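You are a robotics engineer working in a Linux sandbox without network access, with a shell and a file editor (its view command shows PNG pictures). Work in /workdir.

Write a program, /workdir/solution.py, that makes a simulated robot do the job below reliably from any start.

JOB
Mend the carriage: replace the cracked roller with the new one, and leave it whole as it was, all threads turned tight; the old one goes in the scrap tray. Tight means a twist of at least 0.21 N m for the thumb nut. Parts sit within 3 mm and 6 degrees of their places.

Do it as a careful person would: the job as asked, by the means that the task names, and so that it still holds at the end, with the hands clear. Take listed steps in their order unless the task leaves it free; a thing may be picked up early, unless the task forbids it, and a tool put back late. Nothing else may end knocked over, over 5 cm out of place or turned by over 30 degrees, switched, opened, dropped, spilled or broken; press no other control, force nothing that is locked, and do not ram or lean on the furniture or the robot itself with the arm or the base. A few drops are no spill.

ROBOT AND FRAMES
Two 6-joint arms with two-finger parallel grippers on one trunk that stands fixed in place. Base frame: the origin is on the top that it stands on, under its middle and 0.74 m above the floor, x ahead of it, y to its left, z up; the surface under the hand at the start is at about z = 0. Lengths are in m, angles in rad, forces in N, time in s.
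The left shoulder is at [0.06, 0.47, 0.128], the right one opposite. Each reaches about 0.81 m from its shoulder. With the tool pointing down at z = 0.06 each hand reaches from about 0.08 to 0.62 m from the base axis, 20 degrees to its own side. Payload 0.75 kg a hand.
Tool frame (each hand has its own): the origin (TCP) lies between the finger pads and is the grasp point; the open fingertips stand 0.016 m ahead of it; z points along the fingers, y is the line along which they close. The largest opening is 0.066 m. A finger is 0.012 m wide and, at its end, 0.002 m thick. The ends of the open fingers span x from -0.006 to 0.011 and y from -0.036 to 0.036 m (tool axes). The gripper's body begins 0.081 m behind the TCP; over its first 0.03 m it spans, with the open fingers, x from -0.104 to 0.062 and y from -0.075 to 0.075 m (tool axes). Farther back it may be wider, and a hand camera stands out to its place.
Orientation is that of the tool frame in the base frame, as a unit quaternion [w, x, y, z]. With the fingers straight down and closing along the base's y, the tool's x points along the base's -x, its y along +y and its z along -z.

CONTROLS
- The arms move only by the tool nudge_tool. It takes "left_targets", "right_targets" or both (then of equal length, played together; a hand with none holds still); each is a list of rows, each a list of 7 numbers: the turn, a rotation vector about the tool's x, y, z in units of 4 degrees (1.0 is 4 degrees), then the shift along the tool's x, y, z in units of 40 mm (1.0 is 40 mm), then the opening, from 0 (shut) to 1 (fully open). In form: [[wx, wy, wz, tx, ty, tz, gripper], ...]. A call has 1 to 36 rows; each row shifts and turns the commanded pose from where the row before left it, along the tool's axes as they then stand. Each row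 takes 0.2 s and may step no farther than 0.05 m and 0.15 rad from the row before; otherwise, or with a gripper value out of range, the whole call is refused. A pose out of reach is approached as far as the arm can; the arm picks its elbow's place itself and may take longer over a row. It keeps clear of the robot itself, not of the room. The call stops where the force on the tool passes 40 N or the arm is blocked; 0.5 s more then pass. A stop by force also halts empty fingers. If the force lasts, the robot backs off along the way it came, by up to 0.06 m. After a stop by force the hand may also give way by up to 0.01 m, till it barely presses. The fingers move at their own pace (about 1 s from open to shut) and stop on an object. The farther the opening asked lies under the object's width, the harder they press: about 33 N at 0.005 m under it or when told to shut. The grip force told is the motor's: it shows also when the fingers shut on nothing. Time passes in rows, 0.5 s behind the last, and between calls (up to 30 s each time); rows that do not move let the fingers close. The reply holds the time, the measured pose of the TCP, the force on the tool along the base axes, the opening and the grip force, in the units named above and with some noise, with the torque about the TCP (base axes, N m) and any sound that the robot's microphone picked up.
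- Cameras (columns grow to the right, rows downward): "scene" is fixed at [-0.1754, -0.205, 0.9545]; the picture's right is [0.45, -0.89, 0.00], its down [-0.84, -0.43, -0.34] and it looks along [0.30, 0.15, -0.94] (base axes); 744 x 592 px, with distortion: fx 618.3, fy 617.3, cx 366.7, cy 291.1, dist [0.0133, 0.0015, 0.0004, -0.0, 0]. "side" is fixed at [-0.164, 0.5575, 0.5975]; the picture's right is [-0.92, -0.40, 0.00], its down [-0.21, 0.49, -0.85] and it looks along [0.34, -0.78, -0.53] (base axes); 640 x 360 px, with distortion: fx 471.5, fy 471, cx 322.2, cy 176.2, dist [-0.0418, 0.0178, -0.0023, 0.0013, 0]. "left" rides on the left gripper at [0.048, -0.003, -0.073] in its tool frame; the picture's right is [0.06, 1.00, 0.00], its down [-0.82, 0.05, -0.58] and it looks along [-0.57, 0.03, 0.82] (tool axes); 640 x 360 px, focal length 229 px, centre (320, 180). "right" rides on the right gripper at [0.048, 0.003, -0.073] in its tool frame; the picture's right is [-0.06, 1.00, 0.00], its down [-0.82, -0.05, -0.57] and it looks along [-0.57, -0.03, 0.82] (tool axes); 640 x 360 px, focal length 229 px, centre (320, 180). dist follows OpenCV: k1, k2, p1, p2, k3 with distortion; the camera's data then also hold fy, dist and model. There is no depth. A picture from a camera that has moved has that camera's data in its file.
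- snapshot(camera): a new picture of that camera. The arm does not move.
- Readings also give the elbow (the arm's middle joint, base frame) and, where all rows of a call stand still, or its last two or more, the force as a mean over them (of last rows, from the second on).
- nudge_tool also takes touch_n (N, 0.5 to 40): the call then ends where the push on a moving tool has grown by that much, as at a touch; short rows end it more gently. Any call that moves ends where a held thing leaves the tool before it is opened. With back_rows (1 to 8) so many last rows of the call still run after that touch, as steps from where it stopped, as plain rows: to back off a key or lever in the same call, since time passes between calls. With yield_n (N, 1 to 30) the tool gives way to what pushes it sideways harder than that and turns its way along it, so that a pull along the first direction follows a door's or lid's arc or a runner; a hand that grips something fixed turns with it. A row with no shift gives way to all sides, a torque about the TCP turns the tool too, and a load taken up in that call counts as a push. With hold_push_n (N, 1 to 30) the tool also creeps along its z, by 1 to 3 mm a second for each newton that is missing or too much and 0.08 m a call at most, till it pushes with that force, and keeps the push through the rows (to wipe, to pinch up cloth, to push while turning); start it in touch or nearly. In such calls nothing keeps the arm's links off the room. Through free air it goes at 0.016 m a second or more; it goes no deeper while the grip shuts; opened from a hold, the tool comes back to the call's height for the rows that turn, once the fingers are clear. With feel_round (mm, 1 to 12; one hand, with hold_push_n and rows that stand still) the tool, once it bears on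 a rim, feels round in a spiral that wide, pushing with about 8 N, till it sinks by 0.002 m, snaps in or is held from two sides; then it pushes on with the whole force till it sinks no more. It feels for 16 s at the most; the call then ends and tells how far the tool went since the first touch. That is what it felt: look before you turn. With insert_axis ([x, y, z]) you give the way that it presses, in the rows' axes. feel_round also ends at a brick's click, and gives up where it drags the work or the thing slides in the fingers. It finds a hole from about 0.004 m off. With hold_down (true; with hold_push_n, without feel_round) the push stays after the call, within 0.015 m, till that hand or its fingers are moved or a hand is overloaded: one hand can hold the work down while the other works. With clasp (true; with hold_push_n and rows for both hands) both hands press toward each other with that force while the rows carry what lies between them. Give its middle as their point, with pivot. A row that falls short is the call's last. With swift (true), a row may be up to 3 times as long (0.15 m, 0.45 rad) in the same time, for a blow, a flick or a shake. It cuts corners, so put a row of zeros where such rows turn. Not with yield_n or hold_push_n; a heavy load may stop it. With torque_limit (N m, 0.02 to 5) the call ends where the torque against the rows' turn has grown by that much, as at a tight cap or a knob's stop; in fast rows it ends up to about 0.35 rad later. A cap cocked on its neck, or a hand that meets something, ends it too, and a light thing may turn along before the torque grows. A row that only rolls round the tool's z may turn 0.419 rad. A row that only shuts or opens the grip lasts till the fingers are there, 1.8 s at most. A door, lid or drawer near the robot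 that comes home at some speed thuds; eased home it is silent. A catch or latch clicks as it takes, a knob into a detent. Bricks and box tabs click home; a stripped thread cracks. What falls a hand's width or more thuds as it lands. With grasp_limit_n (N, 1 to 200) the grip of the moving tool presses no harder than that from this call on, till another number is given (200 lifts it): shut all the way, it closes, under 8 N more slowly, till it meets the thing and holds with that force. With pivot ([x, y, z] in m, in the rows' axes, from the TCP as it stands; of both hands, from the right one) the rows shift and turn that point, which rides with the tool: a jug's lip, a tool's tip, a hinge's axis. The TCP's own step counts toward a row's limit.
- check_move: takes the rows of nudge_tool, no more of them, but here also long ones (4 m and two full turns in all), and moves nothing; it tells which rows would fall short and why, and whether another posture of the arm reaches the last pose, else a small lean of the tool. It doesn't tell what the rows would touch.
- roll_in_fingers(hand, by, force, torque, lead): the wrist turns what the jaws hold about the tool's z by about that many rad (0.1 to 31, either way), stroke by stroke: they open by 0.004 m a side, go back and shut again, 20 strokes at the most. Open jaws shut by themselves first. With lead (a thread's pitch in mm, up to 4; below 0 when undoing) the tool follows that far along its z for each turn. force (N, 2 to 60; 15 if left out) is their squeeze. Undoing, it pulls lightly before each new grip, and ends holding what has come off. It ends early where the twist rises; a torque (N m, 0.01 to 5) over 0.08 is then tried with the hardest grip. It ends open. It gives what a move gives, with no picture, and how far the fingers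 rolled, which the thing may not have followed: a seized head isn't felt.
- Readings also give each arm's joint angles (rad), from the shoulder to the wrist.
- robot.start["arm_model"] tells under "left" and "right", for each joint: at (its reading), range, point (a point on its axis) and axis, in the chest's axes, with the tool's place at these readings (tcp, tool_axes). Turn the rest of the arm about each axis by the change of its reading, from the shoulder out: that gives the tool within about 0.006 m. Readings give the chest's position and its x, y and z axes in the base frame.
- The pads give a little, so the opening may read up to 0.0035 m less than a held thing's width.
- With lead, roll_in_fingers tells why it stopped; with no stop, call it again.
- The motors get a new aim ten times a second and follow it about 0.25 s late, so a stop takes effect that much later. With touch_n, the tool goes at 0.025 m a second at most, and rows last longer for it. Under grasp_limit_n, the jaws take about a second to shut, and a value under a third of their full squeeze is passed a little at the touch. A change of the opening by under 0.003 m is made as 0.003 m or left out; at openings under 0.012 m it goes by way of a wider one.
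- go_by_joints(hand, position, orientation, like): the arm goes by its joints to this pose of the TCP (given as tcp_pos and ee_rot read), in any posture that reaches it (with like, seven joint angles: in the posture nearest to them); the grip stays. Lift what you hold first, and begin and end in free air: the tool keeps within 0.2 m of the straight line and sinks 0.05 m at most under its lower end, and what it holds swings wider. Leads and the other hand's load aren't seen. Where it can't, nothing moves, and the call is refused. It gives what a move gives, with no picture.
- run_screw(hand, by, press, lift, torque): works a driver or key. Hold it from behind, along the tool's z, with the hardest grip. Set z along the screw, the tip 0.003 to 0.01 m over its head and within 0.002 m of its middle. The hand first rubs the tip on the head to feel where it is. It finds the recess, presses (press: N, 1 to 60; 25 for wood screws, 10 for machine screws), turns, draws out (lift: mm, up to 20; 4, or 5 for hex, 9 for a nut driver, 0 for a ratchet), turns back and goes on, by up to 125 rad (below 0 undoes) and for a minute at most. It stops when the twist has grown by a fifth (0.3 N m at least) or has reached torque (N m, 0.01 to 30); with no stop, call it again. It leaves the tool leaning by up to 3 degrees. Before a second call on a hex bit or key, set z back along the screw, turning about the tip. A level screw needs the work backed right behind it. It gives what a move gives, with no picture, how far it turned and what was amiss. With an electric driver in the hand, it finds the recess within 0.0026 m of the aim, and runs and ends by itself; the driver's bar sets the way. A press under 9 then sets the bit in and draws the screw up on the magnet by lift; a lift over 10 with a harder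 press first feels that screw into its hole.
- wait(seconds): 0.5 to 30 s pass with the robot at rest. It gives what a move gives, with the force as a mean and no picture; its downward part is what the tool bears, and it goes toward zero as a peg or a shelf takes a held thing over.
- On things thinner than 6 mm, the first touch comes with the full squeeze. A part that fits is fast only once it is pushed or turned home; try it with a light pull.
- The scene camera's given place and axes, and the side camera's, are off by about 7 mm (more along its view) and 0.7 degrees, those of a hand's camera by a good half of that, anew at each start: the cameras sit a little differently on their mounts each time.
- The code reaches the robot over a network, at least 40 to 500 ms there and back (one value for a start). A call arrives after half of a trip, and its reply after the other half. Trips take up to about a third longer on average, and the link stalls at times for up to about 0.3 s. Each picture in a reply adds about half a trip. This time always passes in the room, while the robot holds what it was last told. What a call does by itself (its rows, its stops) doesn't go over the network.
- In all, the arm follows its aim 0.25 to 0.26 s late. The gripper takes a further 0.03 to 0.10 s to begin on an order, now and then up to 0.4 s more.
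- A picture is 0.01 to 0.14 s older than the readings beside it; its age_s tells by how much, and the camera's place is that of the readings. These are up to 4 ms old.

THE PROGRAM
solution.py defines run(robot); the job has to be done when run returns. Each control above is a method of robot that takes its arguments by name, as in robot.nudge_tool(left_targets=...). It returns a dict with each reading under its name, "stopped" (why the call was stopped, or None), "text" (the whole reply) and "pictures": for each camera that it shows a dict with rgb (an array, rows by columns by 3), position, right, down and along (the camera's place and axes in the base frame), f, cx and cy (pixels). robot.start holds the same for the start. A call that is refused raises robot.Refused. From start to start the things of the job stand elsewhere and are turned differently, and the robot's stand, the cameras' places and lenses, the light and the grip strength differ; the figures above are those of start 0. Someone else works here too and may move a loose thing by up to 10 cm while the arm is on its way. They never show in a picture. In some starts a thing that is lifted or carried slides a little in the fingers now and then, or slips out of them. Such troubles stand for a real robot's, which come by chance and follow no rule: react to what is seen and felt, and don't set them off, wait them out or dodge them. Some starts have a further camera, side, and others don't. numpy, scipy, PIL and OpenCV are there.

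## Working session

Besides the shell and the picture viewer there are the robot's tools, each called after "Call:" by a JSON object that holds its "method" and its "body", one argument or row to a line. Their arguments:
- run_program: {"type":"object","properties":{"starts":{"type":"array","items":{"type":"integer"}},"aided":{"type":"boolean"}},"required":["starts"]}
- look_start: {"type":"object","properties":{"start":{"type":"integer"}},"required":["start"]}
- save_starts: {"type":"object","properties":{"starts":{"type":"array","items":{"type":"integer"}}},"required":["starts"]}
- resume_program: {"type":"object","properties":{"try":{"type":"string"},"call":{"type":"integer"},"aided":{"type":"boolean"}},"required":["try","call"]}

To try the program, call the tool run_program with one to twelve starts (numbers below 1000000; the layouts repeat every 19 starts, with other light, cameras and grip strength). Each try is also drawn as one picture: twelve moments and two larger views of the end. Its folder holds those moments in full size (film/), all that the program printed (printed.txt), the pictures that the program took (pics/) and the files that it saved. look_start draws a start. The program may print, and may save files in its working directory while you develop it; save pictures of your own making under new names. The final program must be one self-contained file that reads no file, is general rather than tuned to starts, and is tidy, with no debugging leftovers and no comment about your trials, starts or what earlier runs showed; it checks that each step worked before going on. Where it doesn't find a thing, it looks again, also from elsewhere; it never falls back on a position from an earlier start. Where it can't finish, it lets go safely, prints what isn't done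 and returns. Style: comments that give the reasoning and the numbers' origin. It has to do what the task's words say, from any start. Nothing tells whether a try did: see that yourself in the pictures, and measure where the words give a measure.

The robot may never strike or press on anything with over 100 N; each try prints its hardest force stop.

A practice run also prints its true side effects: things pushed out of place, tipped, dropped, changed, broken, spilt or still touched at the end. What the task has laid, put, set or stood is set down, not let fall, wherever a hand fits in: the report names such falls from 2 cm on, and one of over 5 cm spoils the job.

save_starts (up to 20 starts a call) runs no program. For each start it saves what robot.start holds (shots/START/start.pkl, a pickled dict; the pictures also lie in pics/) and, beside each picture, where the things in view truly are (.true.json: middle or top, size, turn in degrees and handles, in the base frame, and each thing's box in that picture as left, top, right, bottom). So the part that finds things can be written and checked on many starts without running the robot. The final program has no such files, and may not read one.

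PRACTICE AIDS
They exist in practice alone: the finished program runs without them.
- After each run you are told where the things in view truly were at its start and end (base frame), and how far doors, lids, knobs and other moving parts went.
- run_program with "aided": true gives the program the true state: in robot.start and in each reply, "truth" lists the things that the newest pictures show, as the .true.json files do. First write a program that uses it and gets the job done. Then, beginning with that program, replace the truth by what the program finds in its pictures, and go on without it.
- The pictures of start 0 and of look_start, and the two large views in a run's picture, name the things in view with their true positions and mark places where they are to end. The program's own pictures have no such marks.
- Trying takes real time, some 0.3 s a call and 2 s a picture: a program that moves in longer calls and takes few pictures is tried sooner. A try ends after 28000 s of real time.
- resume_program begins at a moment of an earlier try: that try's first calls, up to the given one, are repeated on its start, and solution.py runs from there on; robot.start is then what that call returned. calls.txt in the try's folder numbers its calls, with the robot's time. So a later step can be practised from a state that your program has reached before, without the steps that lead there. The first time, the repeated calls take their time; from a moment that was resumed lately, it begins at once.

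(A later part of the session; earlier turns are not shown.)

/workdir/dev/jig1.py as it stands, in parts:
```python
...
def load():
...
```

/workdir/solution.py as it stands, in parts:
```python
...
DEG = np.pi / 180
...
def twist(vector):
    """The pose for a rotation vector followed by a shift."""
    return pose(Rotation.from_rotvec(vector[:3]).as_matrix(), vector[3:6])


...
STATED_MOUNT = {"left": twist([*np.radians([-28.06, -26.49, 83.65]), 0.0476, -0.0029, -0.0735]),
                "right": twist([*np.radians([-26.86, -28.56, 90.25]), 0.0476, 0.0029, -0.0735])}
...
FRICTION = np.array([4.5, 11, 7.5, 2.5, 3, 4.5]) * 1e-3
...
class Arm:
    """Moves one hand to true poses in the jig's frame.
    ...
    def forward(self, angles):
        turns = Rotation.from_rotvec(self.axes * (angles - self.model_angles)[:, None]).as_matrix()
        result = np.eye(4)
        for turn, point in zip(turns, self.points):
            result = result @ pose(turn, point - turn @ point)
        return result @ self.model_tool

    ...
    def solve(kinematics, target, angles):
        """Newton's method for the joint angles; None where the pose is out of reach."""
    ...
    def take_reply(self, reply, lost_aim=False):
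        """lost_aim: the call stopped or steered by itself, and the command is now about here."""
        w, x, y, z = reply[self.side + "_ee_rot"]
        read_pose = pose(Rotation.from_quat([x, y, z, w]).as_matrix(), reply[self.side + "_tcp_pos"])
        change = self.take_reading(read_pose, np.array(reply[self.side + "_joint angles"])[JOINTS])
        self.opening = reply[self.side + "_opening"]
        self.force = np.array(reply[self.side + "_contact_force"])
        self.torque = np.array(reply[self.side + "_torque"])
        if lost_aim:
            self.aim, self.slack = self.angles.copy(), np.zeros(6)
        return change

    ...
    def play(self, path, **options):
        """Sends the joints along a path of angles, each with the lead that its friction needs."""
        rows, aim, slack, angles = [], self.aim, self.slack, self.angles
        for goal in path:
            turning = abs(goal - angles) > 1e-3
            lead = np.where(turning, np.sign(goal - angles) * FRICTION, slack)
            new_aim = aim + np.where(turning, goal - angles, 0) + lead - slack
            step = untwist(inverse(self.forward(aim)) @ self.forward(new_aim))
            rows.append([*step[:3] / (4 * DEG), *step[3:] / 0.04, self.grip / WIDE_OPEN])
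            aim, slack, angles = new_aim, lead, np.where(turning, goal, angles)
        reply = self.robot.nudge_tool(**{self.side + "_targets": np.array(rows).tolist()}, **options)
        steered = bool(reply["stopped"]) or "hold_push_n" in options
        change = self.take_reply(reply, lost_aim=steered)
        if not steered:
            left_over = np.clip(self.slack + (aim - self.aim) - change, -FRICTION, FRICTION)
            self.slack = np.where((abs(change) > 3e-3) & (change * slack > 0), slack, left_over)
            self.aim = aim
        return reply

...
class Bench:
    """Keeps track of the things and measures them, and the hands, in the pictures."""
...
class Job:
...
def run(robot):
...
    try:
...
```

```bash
        # Farther than 0.3 m it is out of the way, and there the wall behind the top looks like it.
        place, score = plan.find(LEAFLET, plan.points[..., 0] < 0.3, np.arange(-45, 46, 3) * DEG)
        self.leaflet.pose = place if score > 0.2 else None

    def spot(self, thing, picture, camera, centre=(0, 0), within=0.5):
        """Looks for a thing that lies on the top; returns its rough pose or None."""
        cell = 2 * MM if thing.shape.extent < 0.05 else 3 * MM
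        plan = Plan(picture, camera, centre, within + thing.shape.extent + 0.02, thing.shape.height / 2, cell)
        allowed = np.linalg.norm(plan.points[..., :2] - centre, axis=-1) < within
        for other in self.standing(but=[thing]):
            if other.seated or other in self.fixed or other.shape is thing.shape:
                allowed &= other.shape.beside(apply(inverse(other.pose), plan.points)) > 0
        place, score = plan.find(thing.shape, allowed)
        self.score = score
        return place if score > 0.35 else None

    # ---- the hand cameras

    def in_view(self, picture, camera, edge, own=None, margin=2 * MM):
        """The points of an edge (jig frame) that neither the fingers nor another part hide."""
        pixels = picture.pixels(apply(inverse(camera), edge[:, :3]))
        shown = sample(picture.hidden, pixels) < 0.1
        for part in self.parts:
            if part is not own and part.pose is not None:
                to_part = inverse(part.where())
                for solid in part.shape.solids:
                    shown &= ~solid.hides(apply(to_part, edge[:, :3]), apply(to_part, camera[:3, 3]), margin)
        return shown

    def look(self, arm):
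        """Takes a picture and corrects the arm's true pose by the jig, if enough of it shows."""
        picture = arm.snapshot()
        picture.placed = self.place_camera(arm, picture)
        return picture

    def place_camera(self, arm, picture):
        """The unknowns are the change of the arm's state and the chassis' place (x, y, yaw)."""
        def camera(change):
            return arm.true_pose(arm.angles, arm.state + change[:16]) @ arm.mount

        def chassis(change):
            return self.chassis @ upright(change[16], change[17], 0, change[18])

        def frames(change):
            to_camera = inverse(camera(change))
            return to_camera, to_camera @ chassis(change)

        side = (picture.shows("jig") - picture.shows("top")) * (1 - picture.hidden)

        def edges(change, reach):
            now = camera(change)
            outline = jig_outline(now[:3, 3])
            found = [(0, outline[self.in_view(picture, now, outline)], side)]
            if reach <= 3:  # close enough not to mistake one edge for its neighbour
                rim = prism_outline(rectangle(*CHASSIS_HALF), CHASSIS_BEVEL, CHASSIS_BEVEL, now[:3, 3])
                found.append((1, rim[self.in_view(picture, now, rim)], None))
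                for roller in self.rollers:
                    if roller.seated:
                        rim = moved(roller.seat, circle(ROLLER.radius, ROLLER.height))
                        found.append((1, rim[self.in_view(picture, now, rim, roller)], None))
            return [item for item in found if len(item[1])]

        start, reaches = np.zeros(19), (8, 4, 3, 3, 2)
        if arm.spread[WRIST, WRIST] > (1.9 * DEG) ** 2:
            # The first picture: try out the offsets that shift, turn and scale the view most.
            tries = grid(*[np.linspace(-14, 14, 19) * DEG] * 2, np.array([-4, 0, 4]) * DEG, [-0.012, 0, 0.012])
            candidates = np.zeros((len(tries), 19))
            candidates[:, [FOREARM, WRIST, ROLL, 8]] = tries
            outline = jig_outline(arm.camera[:3, 3])
            start = best_start(picture, lambda change: frames(change)[0], outline, side, candidates, 4)
            reaches = (14, 10, 6, 4, 3, 3, 2)
        spread = block_diag(arm.spread, np.diag(np.square([0.4 * MM, 0.4 * MM, 0.25 * DEG])))
        fit = Fit(picture, frames, edges, spread, reaches, start)
        picture.fit = fit
        if fit.count < 50 or fit.share < 0.6:
            return False
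        arm.state, arm.spread, self.chassis = arm.state + fit.state[:16], fit.spread[:16, :16], chassis(fit.state)
        return True

    def measure(self, arm, picture, part, guess, spread, on_top=False, reaches=(4, 3, 2)):
        """Fits a part's pose (jig frame) near a guess; `spread` is (turns, shifts) in its frame.

        on_top: the green top lies behind it, which tells its outline from any other edge.
        """
        camera = arm.camera
        side = (1 - 2 * picture.shows("top")) * (1 - picture.hidden) if on_top else None

        def edges(change, reach):
            now = guess @ twist(change)
            outline, inner = part.shape.edges(apply(inverse(now), camera[:3, 3]))
            found = [(outline, side)] + [(inner, None)] * (reach <= 3)
            found = [(edge[self.in_view(picture, camera, moved(now, edge), part, 0.5 * MM)], by) for edge, by in found]
            return [(0, edge, by) for edge, by in found if len(edge)]

        fit = Fit(picture, lambda change: [inverse(camera) @ guess @ twist(change)], edges,
                  np.diag(np.square(spread)), (12, 8, 5, 3, 2) if on_top else reaches)
        fit.pose = guess @ twist(fit.state)
        return fit
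EOF
sed -i 's/^from scipy.ndimage/from scipy.linalg import block_diag\nfrom scipy.ndimage/' src/10_geometry.py
cat > src/70_job.py <<'EOF'
# ---------------------------------------------------------------- the job

TIP_OVER_FOOT = 3 * MM  # the fingertips stay this far above what a part lies on
HOVER = 30 * MM         # from the grip up to where the fingertips are clear of any part's top


class Job:
    def __init__(self, robot):
        self.robot, self.bench = robot, Bench(robot)
        self.arms = {1: Arm(robot, "left"), -1: Arm(robot, "right")}

    # ---- getting about

    @staticmethod
    def carriage_yaw(arm):
        """The camera looks along the carriage from the arm's own side, and sees most of the jig."""
        return -arm.sign * np.pi / 2

    @staticmethod
    def rest_pose(arm):
        """In front of its shoulder, out of the other arm's way and of the scene camera's view."""
        return inverse(upright(*arm.state[6:10])) @ pointing_down(0.24, arm.sign * 0.42, 0.22, -arm.sign * 0.6)

    def outside(self, arm, opening=None):
        """Points on the outside of the hand and its load, in the tool's frame."""
        points = hand_points(arm.opening if opening is None else opening)
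        if arm.load:
            points = np.vstack([points, apply(arm.load.pose, arm.load.shape.foot_points())])
        return points

    def room(self, poses, points, things):
        return self.bench.clearance(np.vstack([apply(tool, points) for tool in poses]), things)

    def travel(self, arm, target):
        """Goes up only as far as the things on the way ask, across, and straight down."""
        for other in self.arms.values():
            if other is not arm and not other.resting:
                self.rest(other)
        arm.resting = False
        start, points = arm.tool, self.outside(arm, max(arm.opening, arm.grip))
        tall = [thing for thing in self.bench.standing() if thing.shape in (LEAFLET, MAST)]
        low = self.bench.standing(but=tall)

        def level(tool, height, yaw=None):
            return tool if height is None else pointing_down(*tool[:2, 3], height, yaw_of(tool) if yaw is None else yaw)

        def across(route):
            poses, angles = [route[0]], arm.angles
            for tool in route[1:]:
                poses += arm.line(poses[-1], angles, tool, 10 * MM)
                reached = arm.angles_for(tool)
                angles = angles if reached is None else reached
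            return poses

        height = max(start[2, 3], target[2, 3])
        first, last = level(start, height), level(target, height)
        # Next to the mast or the leaflet there may be no room to turn, so it may turn at either end.
        routes = [[first, last], [first, level(target, height, yaw_of(start)), last],
                  [first, level(start, height, yaw_of(target)), last]]
        route = max(routes, key=lambda r: min(self.room(across(r), points, tall), 20 * MM))
        poses, rise = across(route), 0.0
        while rise < 0.1 and self.room([raised(tool, rise) for tool in poses], points, low) < 8 * MM:
            rise += 4 * MM
        reply = arm.move(*[raised(tool, rise) for tool in route], target)
        if reply["stopped"]:
            raise Trouble(f"the {arm.side} arm was stopped on its way: {reply['stopped']}")

    def rest(self, arm):
        self.travel(arm, self.rest_pose(arm))
        arm.resting = True

    def grip_pose(self, arm, part, place, yaw):
        """The tool's pose that has the part at that place between the middle of its fingertips."""
        tips = DECK.plate + 2 * MM if part.shape is DECK else TIP_OVER_FOOT
        return pointing_down(*place[:2, 3], place[2, 3] + tips + TIP_AHEAD, yaw) @ upright(x=-TIP_MIDDLE / 2)

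    @staticmethod
    def opening_for(part):
        return min(WIDE_OPEN, 2 * part.shape.radius + 14 * MM)

    def best_grip(self, arm, part, place, yaws=None):
        """The grip pose with the most room round the hand, and that room; (None, 0) out of reach."""
        liked = self.carriage_yaw(arm)
        if yaws is None:
            yaws = yaw_of(place) + np.array([0, np.pi]) if part.shape is DECK else liked + np.arange(24) * 15 * DEG
        points, things = hand_points(self.opening_for(part)), self.bench.standing(but=[part])
        grips = [self.grip_pose(arm, part, place, yaw) for yaw in yaws]
        rooms = [min(self.room([tool, raised(tool, HOVER)], points, things), 20 * MM) for tool in grips]
        turns = abs(wrapped(np.array(yaws) - (0 if part.shape is DECK else liked)))
        for index in np.argsort(turns * 2 * MM - rooms):
            if all(arm.angles_for(raised(grips[index], height)) is not None for height in (0, 0.08)):
                return grips[index], rooms[index]
        return None, 0.0

    # ---- the start

    def survey(self):
        for arm in self.arms.values():
            arm.calibrate_mount(Picture(self.robot.start["pictures"][arm.side]))
            # Straight back first: the hands may start right next to the leaflet.
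            back = arm.tool
            back[0, 3] = min(back[0, 3], 0.24)
            arm.move(back, self.rest_pose(arm))
            arm.resting = True
        jig = self.bench.find_jig()
        if jig is None:
            raise Trouble("the carriage was not found")
        self.bench.find_leaflet()
        for thing in (self.bench.tray, self.bench.new_roller):
            thing.pose = self.bench.spot(thing, self.bench.scene, self.bench.scene_camera)
        for arm in self.arms.values():
            arm.state[6:10] = *jig[:2, 3], 0, yaw_of(jig)

    def calibrate(self, arm):
        """Two views of the jig, a quarter turn apart, tell the joints' offsets from the jig's place."""
        for view in (pointing_down(0, arm.sign * 0.05, 0.17, self.carriage_yaw(arm)),
                     pointing_down(-0.02, arm.sign * 0.05, 0.14, 0)):
            self.travel(arm, view)
            picture = arm.snapshot()
            if view[2, 3] > 0.15:
                arm.calibrate_mount(picture)
            if not self.bench.place_camera(arm, picture):
                raise Trouble(f"the {arm.side} hand's camera does not find the jig")
        self.bench.mast.pose = inverse(upright(*arm.state[6:10]))
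        return picture

    def find_cracked_roller(self, arm, picture):
        rims = [moved(roller.pose, circle(13 * MM, ROLLER.height)) for roller in self.bench.rollers]
        orange = []
        for roller, rim in zip(self.bench.rollers, rims):
            pixels = picture.pixels(apply(inverse(arm.camera), rim[:, :3]))
            shown = self.bench.in_view(picture, arm.camera, rim, roller) & picture.covers(pixels)
            orange.append(sample(picture.shows("orange"), pixels)[shown].mean() if shown.sum() > 3 else np.nan)
        self.orange = orange
        if not np.nanmin(orange) < 0.25:
            return None
        return self.bench.rollers[np.nanargmin(orange)]

    # ---- taking and putting

    def reach_for(self, arm, part):
        """Brings the open fingers round a part."""
        bench = self.bench
        if part.seated:
            yaw = 0 if part.shape is DECK else self.carriage_yaw(arm)
            arm.grip = self.opening_for(part)
            self.travel(arm, raised(self.grip_pose(arm, part, part.pose, yaw), HOVER))
            bench.look(arm)
            part.pose = bench.chassis @ upright(*part.seat[:2, 3], part.pose[2, 3])
            grip = self.grip_pose(arm, part, part.pose, yaw)
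        else:
            for _ in range(4):
                grip, _ = self.best_grip(arm, part, part.pose)
                if grip is None:
                    raise Trouble(f"the {part.name} is out of reach")
                arm.grip = WIDE_OPEN
                self.travel(arm, raised(grip, HOVER + 10 * MM))
                before = part.pose
                self.locate(arm, part)
                if np.linalg.norm((part.pose - before)[:2, 3]) < 15 * MM:
                    break
            grip = self.grip_pose(arm, part, part.pose, yaw_of(grip) + wrapped(yaw_of(part.pose) - yaw_of(before), np.pi))
            arm.grip = self.opening_for(part)
        arm.move(raised(grip, 18 * MM))
        arm.settle(raised(grip, 18 * MM), within=1.2 * MM, height_within=2 * MM)
        arm.move(grip, step=6 * MM)
        arm.settle(grip, within=0.8 * MM)

    def locate(self, arm, part):
        picture = self.bench.look(arm)
        place = self.bench.spot(part, picture, arm.camera, part.pose[:2, 3], 0.12)
        if place is None:
            raise Trouble(f"the {part.name} was not found")
        if part.shape is DECK:
            place = place @ upright(yaw=np.pi * round(wrapped(yaw_of(part.pose) - yaw_of(place)) / np.pi))
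        fit = self.bench.measure(arm, picture, part, place, [1e-4, 1e-4, 3 * DEG if part.shape is DECK else 1e-4, 5 * MM, 5 * MM, 1.5 * MM], True)
        part.pose = fit.pose

    def shut_on(self, arm, part):
        arm.set_grip(0.0)
        if abs(arm.opening - 2 * part.shape.radius) > 4 * MM:
            raise Trouble(f"the fingers did not get hold of the {part.name}")

    def take(self, arm, part):
        self.reach_for(arm, part)
        self.shut_on(arm, part)
        picture = self.bench.look(arm)
        in_hand = inverse(arm.tool) @ part.pose
        in_hand[1, 3] = 0
        rise = part.post + 6 * MM - part.pose[2, 3] if part.seated else 15 * MM
        part.pose, part.holder, part.seated, arm.load = in_hand, arm, False, part
        arm.move(raised(arm.tool, rise), step=4 * MM)
        self.check_load(arm)

    def check_load(self, arm, on_top=False):
        part, picture = arm.load, self.bench.look(arm)
        fit = self.bench.measure(arm, picture, part, part.where(), [1 * DEG, 1 * DEG, 1 * DEG if part.shape is DECK else 1e-4, 1 * MM, 1 * MM, 1 * MM], on_top)
        if fit.share > 0.6:
            part.pose = inverse(arm.tool) @ fit.pose

    def let_go(self, arm):
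        part = arm.load
        place = part.where()
        arm.set_grip(self.opening_for(part))
        part.pose, part.holder, arm.load = upright(*place[:3, 3], yaw_of(place)), None, None
        arm.move(raised(arm.tool, HOVER), step=10 * MM)

    def tool_for(self, arm, place, yaw):
        """The tool's pose that stands its load upright at that place, the tool at about that yaw."""
        tool = place @ inverse(arm.load.pose)
        if arm.load.shape is not DECK:
            tool = place @ upright(yaw=yaw - yaw_of(tool)) @ inverse(arm.load.pose)
        return tool

    def set_down(self, arm, place, yaw):
        tool = self.tool_for(arm, place, yaw)
        self.travel(arm, raised(tool, 15 * MM))
        self.check_load(arm, on_top=True)
        tool = self.tool_for(arm, place, yaw)
        arm.move(raised(tool, -4 * MM), step=4 * MM)
        self.let_go(arm)

    def parking_place(self, arm, part):
        """The nearest bare place on the top with room for the hand; the place and the tool's yaw."""
        bench = self.bench
        plan = Plan(bench.scene, bench.scene_camera, (0, 0), 0.45, 0, 5 * MM)
        steps = np.arange(-24, 25) * plan.cell
        footprint = part.shape.beside(grid(steps, steps, [0]).reshape(49, 49, 3)) < 30 * MM
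        bare = plan.mean(plan.shows("top") > 0.3, footprint) > 0.98
        spots = plan.points[::3, ::3][bare[::3, ::3]]
        things, foot = bench.standing(but=[part]), part.shape.foot_points()
        for spot in sorted(spots, key=lambda spot: np.linalg.norm(spot[:2] - (0, arm.sign * 0.11))):
            place = upright(*spot)
            if bench.clearance(foot + spot, things) > 30 * MM:
                grip, room = self.best_grip(arm, part, place)
                if room >= 18 * MM:
                    return place, yaw_of(grip)
        raise Trouble(f"there is no free place for the {part.name}")

    def put_aside(self, arm, part):
        place, yaw = self.parking_place(arm, part)
        self.take(arm, part)
        self.set_down(arm, place, yaw)

    def thread_on(self, arm, part, depth):
        """Slips the part in the hand over its stud or pin, and down till its foot is at `depth`."""
        yaw = 0 if part.shape is DECK else self.carriage_yaw(arm)

        def tool_at(height):
            return self.tool_for(arm, self.bench.chassis @ upright(*part.seat[:2, 3], height), yaw)

        self.travel(arm, tool_at(part.post + 12 * MM))
        for attempt in range(5):
            self.check_load(arm)
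            arm.move(tool_at(part.post + 3 * MM), step=4 * MM)
            arm.settle(tool_at(part.post + 3 * MM), part.pose[:3, 3], yaw_within=0.4 * DEG if part.shape is DECK else 3 * DEG)
            self.check_load(arm)
            arm.settle(tool_at(part.post + 3 * MM), part.pose[:3, 3], yaw_within=0.4 * DEG if part.shape is DECK else 3 * DEG)
            arm.move(tool_at(part.post - 7 * MM), step=2 * MM)
            self.check_load(arm)
            if part.where()[2, 3] < part.post - 1.8 * MM:
                break
            arm.move(tool_at(part.post + 10 * MM), step=4 * MM)
        else:
            raise Trouble(f"the {part.name} does not go on")
        if depth < part.post - 5 * MM:
            arm.move(raised(arm.tool, depth - 4 * MM - part.where()[2, 3]), step=3 * MM)
            self.check_load(arm)

    def put_back(self, arm, part):
        self.take(arm, part)
        self.thread_on(arm, part, part.seat[2, 3])
        self.let_go(arm)
        part.seated = True
        self.bench.look(arm)

    # ---- the nuts

    def stroke_ends(self, arm):
        """How far the hand can turn either way from where it is, as roll readings (anticlockwise last)."""
        tall = [thing for thing in self.bench.standing() if thing.shape in (LEAFLET, MAST)]
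        points, ends = hand_points(arm.opening), []
        for way in (-1, 1):
            turn = 0.0
            while (abs(turn) < 2.4 and abs(arm.angles[ROLL] + arm.sign * turn) < arm.limits[ROLL, 1] - 0.3
                   and self.room([arm.tool @ upright(yaw=-turn)], points, tall) > 15 * MM):
                turn += way * 0.1
            ends.append(arm.sign * arm.angles[ROLL] + turn)
        return ends

    def unscrew(self, arm, nut):
        self.reach_for(arm, nut)
        first, last = self.stroke_ends(arm)
        for _ in range(int(np.ceil(46 / (last - first)))):
            arm.roll(first - arm.sign * arm.angles[ROLL])
            self.shut_on(arm, nut)
            arm.roll(last - first)
            arm.set_grip(self.opening_for(nut))
        nut.pose = raised(nut.pose, 4 * MM)

    def screw_on(self, arm, nut):
        self.take(arm, nut)
        self.thread_on(arm, nut, 61 * MM)
        arm.roll(-2.0)
        arm.set_grip(self.opening_for(nut))
        nut.pose, nut.holder, arm.load, nut.seated = upright(*nut.where()[:3, 3]), None, None, True
        for _ in range(5):
            reply = self.robot.roll_in_fingers(hand=arm.side, by=12, force=15, lead=1.0, torque=0.3)
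            arm.take_reply(reply, lost_aim=True)
            self.bench.look(arm)
            if reply["stopped"]:
                break
        arm.grip = WIDE_OPEN
        arm.move(raised(arm.tool, HOVER), step=10 * MM)

    # ---- the order of the work

    def mend(self):
        bench, left, right = self.bench, self.arms[1], self.arms[-1]
        self.survey()
        for s in (-1, 1):
            arm = self.arms[s]
            picture = self.calibrate(arm)
            if s == -1:
                old = self.find_cracked_roller(arm, picture)
                old.name, old.shape = "cracked roller", OLD_ROLLER
            self.unscrew(arm, bench.nuts[s])
            self.put_aside(arm, bench.nuts[s])
            self.put_aside(arm, bench.buffers[s])
        self.put_aside(left, bench.deck)
        self.take(right, old)
        place = raised(bench.tray.pose, TRAY_FLOOR)
        self.set_down(right, place, yaw_of(self.best_grip(right, old, place)[0]))
        new = bench.new_roller
        new.seat, new.post = old.seat, old.post
        self.put_back(right if self.best_grip(right, new, new.pose)[0] is not None else left, new)
        self.put_back(left, bench.deck)
        for s in (1, -1):
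            self.put_back(self.arms[s], bench.buffers[s])
            self.screw_on(self.arms[s], bench.nuts[s])
        self.rest(right)
EOF
python3 - <<'EOF'
s=open('/workdir/src/30_shapes.py').read()
s=s.replace('''    def bands(self, points):
        """Which''','''    def foot_points(self):
        return np.vstack([circle(solid.size, 0, 12) if np.isscalar(solid.size) else
                          prism_outline(rectangle(*solid.size), 0, 0, np.zeros(3), 15 * MM)
                          for solid in self.solids])[:, :3]

    def bands(self, points):
        """Which''')
open('/workdir/src/30_shapes.py','w').write(s)
EOF
cat > dev/devtools.py <<'EOF'


# ---- development helpers (not part of the final program)
import pickle, time, os, traceback, sys
np.set_printoptions(suppress=True, precision=2, linewidth=200)
REPLAY = None
SPY = None
class Spy:
    def __init__(self, robot, replay=None, upto=0):
        global SPY; SPY = self
        self._r = robot; self.Refused = getattr(robot, 'Refused', Exception); self.n = 0
        self.old = []
        if replay:
            with open(replay, 'rb') as f:
                try:
                    while len(self.old) <= upto: self.old.append(pickle.load(f))
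                except EOFError: pass
        self.start = self.old[0][2] if replay else robot.start
        self.last = self.start; self.truth = self.start.get('truth')
        self.file = open('replies.pkl', 'wb') if robot is not None else None
        self.keep('start', {}, self.start)
    def keep(self, name, kw, r):
        if self.file: pickle.dump((name, kw, r), self.file); self.file.flush()
    @property
    def quiet(self): return self._r is not None and self.n < len(self.old) - 1
    def __getattr__(self, name):
        def call(**kw):
            self.n += 1
            if self.n < len(self.old):
                n0, kw0, r = self.old[self.n]
                assert n0 == name, f'replay differs at {self.n}: {n0} / {name}'
            elif self._r is None: raise SystemExit('end of replay')
            else: r = getattr(self._r, name)(**kw)
            self.keep(name, kw, r)
            if 'truth' in r: self.truth = r['truth']
            if 't' in r: self.last = r
            extra = {k: v for k, v in r.items() if k not in self.start and k not in ('truth', 'pictures', 'text', 'stopped') and 'allow a turn' not in k and 'mean force' not in k}
            if r.get('stopped') or extra:
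                say('   !', name, {k: v for k, v in kw.items() if 'targets' not in k}, '->', r.get('stopped'), extra)
            return r
        return call
def say(*a):
    if not SPY.quiet: print(f"[{SPY.n} {SPY.last['t']:.0f}s]", *a)
def mm(v): return np.round(np.asarray(v) * 1000, 1)
def tilt(T): return np.round(np.degrees(T[:2, 2] * np.sign(T[2, 2])), 1)
def show(T): return f"{mm(T[:3,3])} tilt {tilt(T)} yaw {np.degrees(yaw_of(T)):.1f}" if T is not None else 'None'
def draw(picture, fit):
    if SPY.quiet: return
    if not hasattr(picture, 'canvas'):
        picture.canvas = np.ascontiguousarray(cv2.resize(picture.rgb[..., ::-1], None, fx=2, fy=2, interpolation=cv2.INTER_CUBIC).clip(0, 255).astype(np.uint8))
    if fit is not None and fit.count:
        for u, c in zip(fit.seen, fit.close):
            cv2.circle(picture.canvas, tuple(np.round(u * 2 + .5).astype(int)), 1, (0, 0, 255) if c else (255, 255, 0), -1)
    cv2.imwrite(f'v{SPY.n:03d}.jpg', picture.canvas, [cv2.IMWRITE_JPEG_QUALITY, 85])
def true_of(name, near):
    """True foot pose (jig frame, mm) of the nearest thing of that kind."""
    if not SPY.truth: return ''
    if not hasattr(SPY, 'origin') or callable(SPY.origin):
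        found = [t for t in SPY.start.get('truth', []) if t['name'] == 'cup deck']
        SPY.origin = np.r_[found[0]['centre'][:2], 0] if found else np.zeros(3)
    key = [k for k in ('cracked roller', 'roller', 'nut', 'buffer', 'deck', 'tray') if k in name][0]
    half = {'buffer': 0.007, 'tray': 0.013}.get(key, 0.008)
    c = [(np.array(t['centre']) - SPY.origin - (0, 0, half), t) for t in SPY.truth if key in t['name'] and 'centre' in t]
    if not c: return 'true unseen'
    p, t = min(c, key=lambda v: np.linalg.norm(v[0] - near[:3, 3]))
    return f"true {mm(p)} tilt {t.get('tilt')} yaw {t['yaw'] + 90}"
def wrap(cls, name, after=None, before=None):
    if not hasattr(cls, name): return
    f = getattr(cls, name)
    def g(self, *a, **k):
        pre = before(self, *a, **k) if before else None
        r = f(self, *a, **k)
        if after: after(self, r, pre, *a, **k)
        return r
    setattr(cls, name, g)
def _placed(self, r, pre, arm, picture):
    d = untwist(inverse(pre) @ arm.tool); f = picture.fit; draw(picture, f)
    say(f"    look {arm.side} {show(arm.tool)} | {'ok' if r else 'no'} {f.count} {f.share:.2f} innov {np.degrees(np.linalg.norm(d[:3])):.2f} {mm(d[3:])} chassis {mm(self.chassis[:2,3])} {np.degrees(yaw_of(self.chassis)):.2f}")
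wrap(Bench, 'place_camera', _placed, lambda self, arm, picture: arm.tool)
def _measured(self, f, pre, arm, picture, part, guess, *a, **k):
    draw(picture, f); h = inverse(arm.tool) @ f.pose
    say(f"      {part.name} {show(f.pose)} hand {mm(h[:3,3])} {tilt(h)} moved {mm(f.state[3:6])} n {f.count} {f.share:.2f} {true_of(part.name, f.pose)}")
wrap(Bench, 'measure', _measured)
wrap(Bench, 'spot', lambda self, r, pre, thing, *a, **k: say('    spot', thing.name, show(r), f'{self.score:.2f}', true_of(thing.name, r if r is not None else np.eye(4))))
wrap(Arm, 'settle', lambda self, r, pre, target, point=(0, 0, 0), **k: say('    settle', r, 'in', SPY.n - pre, 'off', mm(apply(self.tool, point) - apply(target, point)), 'tilt', tilt(self.tool)), lambda *a, **k: SPY.n)
wrap(Arm, 'set_grip', lambda self, r, pre, *a, **k: say(f'    grip {self.opening*1000:.1f} {r[self.side + "_grasp_force"]} N {show(self.tool)} F {self.force}'))
wrap(Arm, 'roll', lambda self, r, pre, *a, **k: say(f'    roll {a[0]:.2f} {show(self.tool)} F {self.force} T {self.torque}', true_of('nut', self.tool)))
wrap(Arm, 'move', lambda self, r, pre, *a, **k: say(f'    move {show(self.tool)} off {mm((self.tool - a[-1])[:3,3])} F {self.force}') if k.get('step', 1) < 0.005 else None)
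wrap(Arm, 'calibrate_mount', lambda self, r, pre, *a: say('  mount', self.side, r, mm((self.mount @ inverse(STATED_MOUNT[self.side]))[:3, 3])))
for _n in 'take set_down thread_on unscrew screw_on put_back put_aside calibrate rest'.split():
    wrap(Job, _n, None, lambda self, arm, *a, _n=_n, **k: say(_n.upper(), arm.side, *[x.name if isinstance(x, Thing) else show(x) if isinstance(x, np.ndarray) else x for x in a]))
wrap(Job, 'survey', lambda self, r, pre: say('leaflet', show(self.bench.leaflet.pose), 'mast', show(self.bench.mast.pose)))
wrap(Job, 'find_cracked_roller', lambda self, r, pre, *a: say('orange', np.array(self.orange)))
wrap(Job, 'stroke_ends', lambda self, r, pre, *a: say('  stroke', np.array(r)))
def run(robot):
    spy = Spy(robot, *(REPLAY or ())); t0 = time.time()
    try:
        Job(spy).mend(); result = 'DONE'
    except Exception as e:
        traceback.print_exc(file=sys.stdout); result = 'FAILED ' + repr(e)
    print(('.' * 100 + '\n') * 0 + f"{result} call {spy.n} sim {spy.last['t']} real {time.time() - t0:.0f} cpu {time.process_time():.0f}", os.path.exists('/workdir/src'), os.getcwd())
EOF
dev/build.sh dev/devtools.py; python3 dev/plan1.py | cut -c1-150
```

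```text
0  | cup  0.93 [9. 0.] 2 | roll 1.30 [9. 2.] 0 | scra 0.90 [10.  2.] -1 | leaf 0.89 [8.3 1.3] 1 5.2
1  | cup  1.23 [15.  0.] 2 | roll 1.44 [19.  1.] 0 | scra 1.20 [22. -1.] 3 | leaf 0.70 [14.8  3.6] -1 5.5
2  | cup  1.04 [-21.  -3.] 2 | roll 0.80 [-19.  -3.] 0 | scra 1.10 [-18.   1.] 1 | leaf 0.55 [-27.4 -10.4] -1 5.2
3  | cup  1.16 [  3. -12.] 2 | roll 1.12 [  0. -12.] 0 | scra 1.20 [  3. -16.] -1 | leaf 0.76 [ 2.  -9.7] 1 5.2
4  | cup  1.13 [6. 6.] -2 | roll 1.51 [7. 5.] 0 | scra 0.69 [4. 3.] 0 | leaf 0.26 [ 7.4 10.1] -3 5.2
5  | cup  1.00 [ -3. -22.] 2 | roll 1.50 [ -1. -24.] 0 | scra 1.22 [  3. -27.] 2 | leaf 1.00 [ -5.3 -19.6] 1 5.1
6  | cup  1.02 [ 15. -11.] 2 | roll 1.29 [ 15. -11.] 0 | scra 1.09 at [  55. -165.] | leaf 0.78 at [652. 411.] 5.1
7  | cup  1.05 [-9. -3.] 2 | roll 1.41 [-6. -4.] 0 | scra 1.18 [-7.  0.] 0 | leaf 0.94 [-9.7 -1.1] 0 5.1
8  | cup  1.07 [-15.   0.] 2 | roll 1.37 [-12.  -1.] 0 | scra 1.19 [-13.   0.] -2 | leaf 0.69 [-15.2   0.8] -1 5.3
9  | cup  1.03 [-12.  11.] 2 | roll 1.22 [-12.  10.] 0 | scra 1.19 [-12.  14.] 2 | leaf 0.79 [ 264.1 -495.4] 5 5.2
10  | cup  1.09 [15. -6.] 2 | roll 1.50 [20. -7.] 0 | scra 1.21 [ 23. -13.] 2 | leaf 0.79 [ 16.4 -20.1] 0 5.1
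11  | cup  1.09 [-15.   2.] 2 | roll 1.56 [-15.   3.] 0 | scra 0.96 [-14.   5.] -2 | leaf 0.38 [-18.  -10.2] 5 4.7
13  | cup  1.09 [ 12. -15.] 2 | roll 1.52 [ 13. -17.] 0 | scra 1.19 [ 14. -16.] 0 | leaf 0.34 [ 229.4 -337.6] -2 5.3
14  | cup  1.08 [ 3. 19.] 2 | roll 1.47 [ 4. 19.] 0 | scra 1.16 [ 1. 16.] 2 | leaf 0.42 [ -1.9 -30.4] -1 5.2
15  | cup  0.99 [6. 4.] 2 | roll 1.09 [9. 4.] 0 | scra 1.12 [9. 3.] 0 | leaf 0.89 at [325. -18.] 5.1
16  | cup  0.51 [3. 0.] 2 | roll 1.51 [ 8. -1.] 0 | scra 1.19 [7. 2.] -2 | leaf 0.94 [3.3 1.3] 1 5.2
17  | cup  1.03 [-1. 10.] -2 | roll 1.09 [-6.  8.] 0 | scra 1.17 [-5.  5.] 1 | leaf 0.82 [ 262.1 -455.6] -5 5.5
18  | cup  1.11 [-6.  6.] 2 | roll 1.37 [-5.  3.] 0 | scra 1.19 [-4.  2.] -2 | leaf 0.80 [-8.3  7. ] 1 5.2
```

```bash
cd /workdir; cat > dev/fake.py <<'EOF'
import sys, os, pickle, io, contextlib, time, traceback
sys.path.insert(0,'/workdir')
import solution as S
from solution import *
os.makedirs('/tmp/fake',exist_ok=True); os.chdir('/tmp/fake')
class Fake:
    class Refused(Exception): pass
    def __init__(self, n):
        self.start=pickle.load(open(f'/workdir/shots/{n}/start.pkl','rb')); self.t=0
        self.k={s:Arm(self,s) for s in ('left','right')}
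        self.q={s:a.angles.copy() for s,a in self.k.items()}; self.cmd={s:self.k[s].forward(self.q[s]) for s in self.k}
        self.open={s:0.066 for s in self.k}; self.width=0
    def reply(self):
        r={'t':self.t,'stopped':None,'text':''}
        for s in self.k:
            T=self.cmd[s]; x,y,z,w=Rotation.from_matrix(T[:3,:3]).as_quat()
            r.update({s+'_tcp_pos':T[:3,3].copy(),s+'_ee_rot':[w,x,y,z],s+'_joint angles':np.insert(self.q[s],2,0),s+'_opening':self.open[s],s+'_contact_force':[0,0,0],s+'_torque':[0,0,0],s+'_grasp_force':0})
        return r
    def nudge_tool(self,**kw):
        for s in self.k:
            rows=kw.get(s+'_targets')
            if rows is None: continue
            assert 1<=len(rows)<=36,len(rows)
            for row in rows:
                w=np.array(row[:3])*4*DEG; v=np.array(row[3:6])*0.04
                assert np.linalg.norm(v)<=0.05 and np.linalg.norm(w)<=(0.419 if not np.any(row[:2]) else 0.15) and 0<=row[6]<=1,row
                self.cmd[s]=self.cmd[s]@twist(np.r_[w,v]); self.open[s]=max(row[6]*0.066,self.width if row[6]==0 else 0)
                self.q[s]=Arm.solve(self.k[s].forward,self.cmd[s],self.q[s]); self.t+=0.2
                L=self.k[s].limits; assert (self.q[s]>L[:,0]).all() and (self.q[s]<L[:,1]).all(),self.q[s]
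        self.t+=0.7
        return self.reply()
    def roll_in_fingers(self,**kw): r=self.reply(); r['stopped']='twist'; return r
    def wait(self,**kw): return self.reply()
    def snapshot(self,camera):
        p=dict(self.start['pictures'][camera])
        if camera in self.k:
            C=self.cmd[camera]@STATED_MOUNT[camera]; p.update(right=C[:3,0],down=C[:3,1],along=C[:3,2],position=C[:3,3])
        return {'pictures':{camera:p}}
class F: share=0.9; count=100; state=np.zeros(6); spread=np.eye(6)*1e-8
def measure(self,arm,picture,part,guess,*a,**k): f=F(); f.pose=guess; return f
Bench.place_camera=lambda *a:True; Bench.measure=measure; Job.locate=lambda *a,**k:True; Arm.calibrate_mount=lambda *a:True
Job.find_cracked_roller=lambda self,*a:self.bench.rollers[0]
exec(open('/workdir/dev/fake_extra.py').read())
shut=Job.shut_on
def shut_on(self,arm,part,*a,**k): fake.width=2*part.shape.radius; return shut(self,arm,part,*a,**k)
Job.shut_on=shut_on
for n in map(int,sys.argv[1:]):
    fake=Fake(n); out=io.StringIO(); t0=time.time()
    with contextlib.redirect_stdout(out): S.run(fake)
    L=out.getvalue().splitlines(); open(f'/tmp/fake/{n}.txt','w').write(out.getvalue())
    print(n,L[-1][:150],' '.join(l.split('SET_DOWN')[1].split('tilt')[0].strip().replace('   0. ','')+l.split()[-1][:4] for l in L if 'SET_DOWN' in l), [l.split('stroke')[1] for l in L if 'stroke' in l][:2])
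    if 'FAILED' in L[-1]: print('\n'.join(L[-14:-1]))
EOF
touch dev/fake_extra.py; python3 dev/fake.py 0 3
```

```text
0 FAILED Trouble('the left buffer does not go on') call 527 sim 763.7000000000228 real 18 cpu 19 True /tmp/fake right [  30. -165.    0.]1.57 right [ -30. -195.    0.]1.57 left [-30. 165.   0.]-1.5 left [ 45. 165.   0.]-1.5 left [ 30. 315.   0.]-0.0 right [ -86. -371.    4.]1.57 [' [-2.09  2.71]', ' [-2.78  2.02]']
  File "/workdir/solution.py", line 1228, in mend
    self.put_back(self.arms[s], bench.buffers[s])
    ~~~~~~~~~~~~~^^^^^^^^^^^^^^^^^^^^^^^^^^^^^^^^
  File "/workdir/solution.py", line 1302, in g
    r = f(self, *a, **k)
  File "/workdir/solution.py", line 1161, in put_back
    self.thread_on(arm, part, part.seat[2, 3])
    ~~~~~~~~~~~~~~^^^^^^^^^^^^^^^^^^^^^^^^^^^^
  File "/workdir/solution.py", line 1302, in g
    r = f(self, *a, **k)
  File "/workdir/solution.py", line 1154, in thread_on
    raise Trouble(f"the {part.name} does not go on")
solution.Trouble: the left buffer does not go on
3 FAILED Trouble('the left thumb nut does not go on') call 577 sim 830.0000000000317 real 20 cpu 38 True /tmp/fake right [  30. -165.    0.]1.57 right [  90. -150.    0.]-2.6 left [-30. 165.   0.]-1.5 left [ 45. 165.   0.]-1.5 left [-105.  120.    0.]-0.0 right [ -71. -245.    4.]1.57 [' [-2.1  2.7]', ' [-2.75  2.05]']
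  File "/workdir/solution.py", line 1229, in mend
    self.screw_on(self.arms[s], bench.nuts[s])
    ~~~~~~~~~~~~~^^^^^^^^^^^^^^^^^^^^^^^^^^^^^
  File "/workdir/solution.py", line 1302, in g
    r = f(self, *a, **k)
  File "/workdir/solution.py", line 1192, in screw_on
    self.thread_on(arm, nut, 61 * MM)
    ~~~~~~~~~~~~~~^^^^^^^^^^^^^^^^^^^
  File "/workdir/solution.py", line 1302, in g
    r = f(self, *a, **k)
  File "/workdir/solution.py", line 1154, in thread_on
    raise Trouble(f"the {part.name} does not go on")
solution.Trouble: the left thumb nut does not go on
```

```bash
cd /workdir; python3 - <<'EOF'
s=open('dev/fake.py').read()
s=s.replace("self.open={s:0.066","self.a={s:self.q[s].copy() for s in self.k}; self.open={s:0.066")
s=s.replace("T=self.cmd[s]; x,y,z,w","T=self.k[s].forward(self.a[s]); x,y,z,w").replace("np.insert(self.q[s],2,0)","np.insert(self.a[s],2,0)")
s=s.replace("self.t+=0.2\n","self.t+=0.2; self.a[s]=np.clip(self.a[s],self.q[s]-FRICTION,self.q[s]+FRICTION)\n")
s=s.replace("C=self.cmd[camera]@","C=self.k[camera].forward(self.a[camera])@")
s=s.replace("'\\n'.join(L[-14:-1])","'\\n'.join(l for l in L[-24:-1] if 'File' in l and ' g' != l[-2:])")
open('dev/fake.py','w').write(s)
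EOF
wc -l solution.py; (python3 dev/fake.py 0 1 2 3 4 5 6 7 8 > /tmp/f1.txt & python3 dev/fake.py 9 10 11 13 14 15 16 17 18 > /tmp/f2.txt; wait); cat /tmp/f1.txt /tmp/f2.txt | sed 's/True .tmp.fake//; s/  */ /g'
```

```text
1331 solution.py
0 DONE call 291 sim 498.7999999999846 real 18 cpu 18 right [ 30. -165. 0.]1.57 right [ -30. -195. 0.]1.57 left [-30. 165. 0.]-1.5 left [ 45. 165. 0.]-1.5 left [ 75. 300. 0.]-0.0 right [ -86. -371. 4.]1.57 [' [-2.1 2.7]', ' [-2.77 2.03]']
1 DONE call 291 sim 499.99999999998454 real 19 cpu 37 right [ -30. -165. 0.]1.57 right [ -90. -135. 0.]0.78 left [-30. 165. 0.]-1.5 left [ 45. 165. 0.]-1.5 left [-105. 120. 0.]-0.0 right [ 103. -305. 4.]1.57 [' [-2.08 2.72]', ' [-2.79 2.01]']
2 DONE call 291 sim 499.59999999998456 real 19 cpu 55 right [ 30. -165. 0.]1.57 right [ 90. -135. 0.]2.09 left [-30. 165. 0.]-1.5 left [ 45. 165. 0.]-1.5 left [-105. 120. 0.]-0.0 right [-125. -287. 4.]1.57 [' [-2.16 2.64]', ' [-2.69 2.11]']
3 DONE call 291 sim 508.1999999999841 real 19 cpu 74 right [ 30. -165. 0.]1.57 right [-105. -105. 0.]-0.2 left [-30. 165. 0.]-1.5 left [ 45. 165. 0.]-1.5 left [-105. 120. 0.]-0.0 right [ -71. -245. 4.]1.57 [' [-2.11 2.69]', ' [-2.74 2.06]']
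4 DONE call 291 sim 505.19999999998424 real 19 cpu 93 right [ -30. -165. 0.]1.57 right [ -90. -135. 0.]-2.4 left [-30. 165. 0.]-1.5 left [ 30. 195. 0.]-1.5 left [-105. 120. 0.]-0.0 right [ 70. -263. 4.]1.57 [' [-2.12 2.68]', ' [-2.79 2.01]']
5 FAILED AssertionError(array([1.21, 0.21, 1.77, 0. , 1.17, 3.06])) call 157 sim 298.4999999999937 real 14 cpu 107 right [ -30. -165. 0.]1.57 right [ 45. -165. 0.]1.57 left [ 90. 270. 0.]1.83 [' [-2.07 2.73]', ' [-2.67 0.83]']
 File "/workdir/solution.py", line 1074, in take
 File "/workdir/solution.py", line 1036, in reach_for
 File "/workdir/solution.py", line 953, in travel
 File "/workdir/solution.py", line 674, in move
 File "/workdir/solution.py", line 641, in play
 File "/workdir/solution.py", line 1263, in call
 File "/workdir/dev/fake.py", line 29, in nudge_tool
6 DONE call 291 sim 493.7999999999849 real 19 cpu 125 right [ -30. -165. 0.]2.09 right [ 90. -135. 0.]1.57 left [ 30. 165. 0.]-1.5 left [ 0. 225. 0.]-1.5 left [ 75. 315. 0.]-0.0 right [-146. -113. 4.]1.57 [' [-2.01 2.79]', ' [-2.71 2.09]']
7 DONE call 313 sim 541.9999999999887 real 19 cpu 144 right [ -30. -165. 0.]1.57 right [ 45. -165. 0.]2.35 left [-30. 165. 0.]-1.5 left [ 45. 165. 0.]2.87 left [-105. 165. 0.]-0.0 right [ 133. -290. 4.]1.57 [' [-0.55 2.65]', ' [-2.74 2.06]']
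8 FAILED Trouble('there is no free place for the deck') call 152 sim 295.8999999999936 real 15 cpu 159 right [ -30. -165. 0.]1.57 right [ 45. -165. 0.]1.57 left [-30. 165. 0.]-1.5 left [ 45. 165. 0.]-1.5 [' [-2.15 2.65]', ' [-2.71 2.09]']
 File "/workdir/solution.py", line 1328, in run
 File "/workdir/solution.py", line 1219, in mend
 File "/workdir/solution.py", line 1130, in put_aside
 File "/workdir/solution.py", line 1127, in parking_place
9 DONE call 291 sim 497.79999999998466 real 18 cpu 18 right [ 30. -165. 0.]1.57 right [ 45. -225. 0.]1.57 left [-30. 165. 0.]-1.5 left [ 45. 165. 0.]-1.5 left [-105. 135. 0.]-0.0 right [ 109. -371. 4.]1.57 [' [-2.12 2.68]', ' [-2.69 2.11]']
10 DONE call 291 sim 501.19999999998447 real 19 cpu 37 right [ -30. -165. 0.]1.57 right [ 45. -165. 0.]1.57 left [-30. 165. 0.]-1.5 left [ 45. 165. 0.]-1.5 left [-105. 120. 0.]-0.0 right [ 106. -374. 4.]1.57 [' [-2.08 2.72]', ' [-2.79 2.01]']
11 DONE call 291 sim 498.19999999998464 real 19 cpu 55 right [ -30. -165. 0.]1.57 right [ 45. -165. 0.]1.57 left [-30. 165. 0.]-1.5 left [ 45. 165. 0.]-1.5 left [-105. 150. 0.]-0.0 right [ -92. -305. 4.]1.57 [' [-2.12 2.68]', ' [-2.68 2.12]']
13 DONE call 291 sim 498.9999999999846 real 20 cpu 75 right [ -60. -150. 0.]1.57 right [ 90. -135. 0.]1.57 left [-30. 165. 0.]-1.5 left [ 45. 165. 0.]-1.5 left [-105. 120. 0.]-0.0 right [ 37. -239. 4.]1.57 [' [-2.09 2.71]', ' [-2.78 2.02]']
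14 DONE call 291 sim 503.59999999998433 real 18 cpu 93 right [ 60. -150. 0.]1.83 right [ 105. -105. 0.]2.61 left [-30. 165. 0.]-1.5 left [ 45. 165. 0.]-1.5 left [-105. 165. 0.]-0.0 right [ -59. -206. 4.]1.57 [' [-2.07 2.73]', ' [-2.7 2.1]']
15 DONE call 291 sim 499.5999999999845 real 19 cpu 111 right [ 30. -165. 0.]1.57 right [ -15. -210. 0.]1.57 left [ 30. 165. 0.]-1.5 left [-15. 210. 0.]-1.5 left [ 60. 300. 0.]3.14 right [-128. -227. 4.]1.57 [' [-2.03 2.77]', ' [-2.69 2.11]']
16 DONE call 291 sim 508.39999999998406 real 19 cpu 130 right [ 105. -105. 0.]1.57 right [-105. -120. 0.]-0.2 left [ 45. 165. 0.]-1.5 left [105. 105. 0.]-2.0 left [135. 240. 0.]-0.0 right [ 61. -233. 4.]1.57 [' [-2.13 2.67]', ' [-2.78 2.02]']
17 DONE call 315 sim 521.3999999999861 real 19 cpu 148 right [ 30. -165. 0.]2.35 right [ -60. -150. 0.]1.57 left [-30. 165. 0.]-1.5 left [ 45. 165. 0.]-1.5 left [120. 60. 0.]3.14 right [ 103. -251. 4.]1.57 [' [-2.2 2.6]', ' [-0.69 2.21]']
18 DONE call 291 sim 506.39999999998423 real 19 cpu 167 right [ -30. -165. 0.]1.57 right [ 45. -165. 0.]1.57 left [-30. 165. 0.]-1.5 left [ 45. 165. 0.]-2.6 left [-105. 120. 0.]-0.0 right [ 25. -317. 4.]1.57 [' [-2.13 2.67]', ' [-2.74 2.06]']
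```

```bash
cd /workdir; df -h . | tail -1
```

```text
/dev/vda        252G  1.9G   80G   3% /
```

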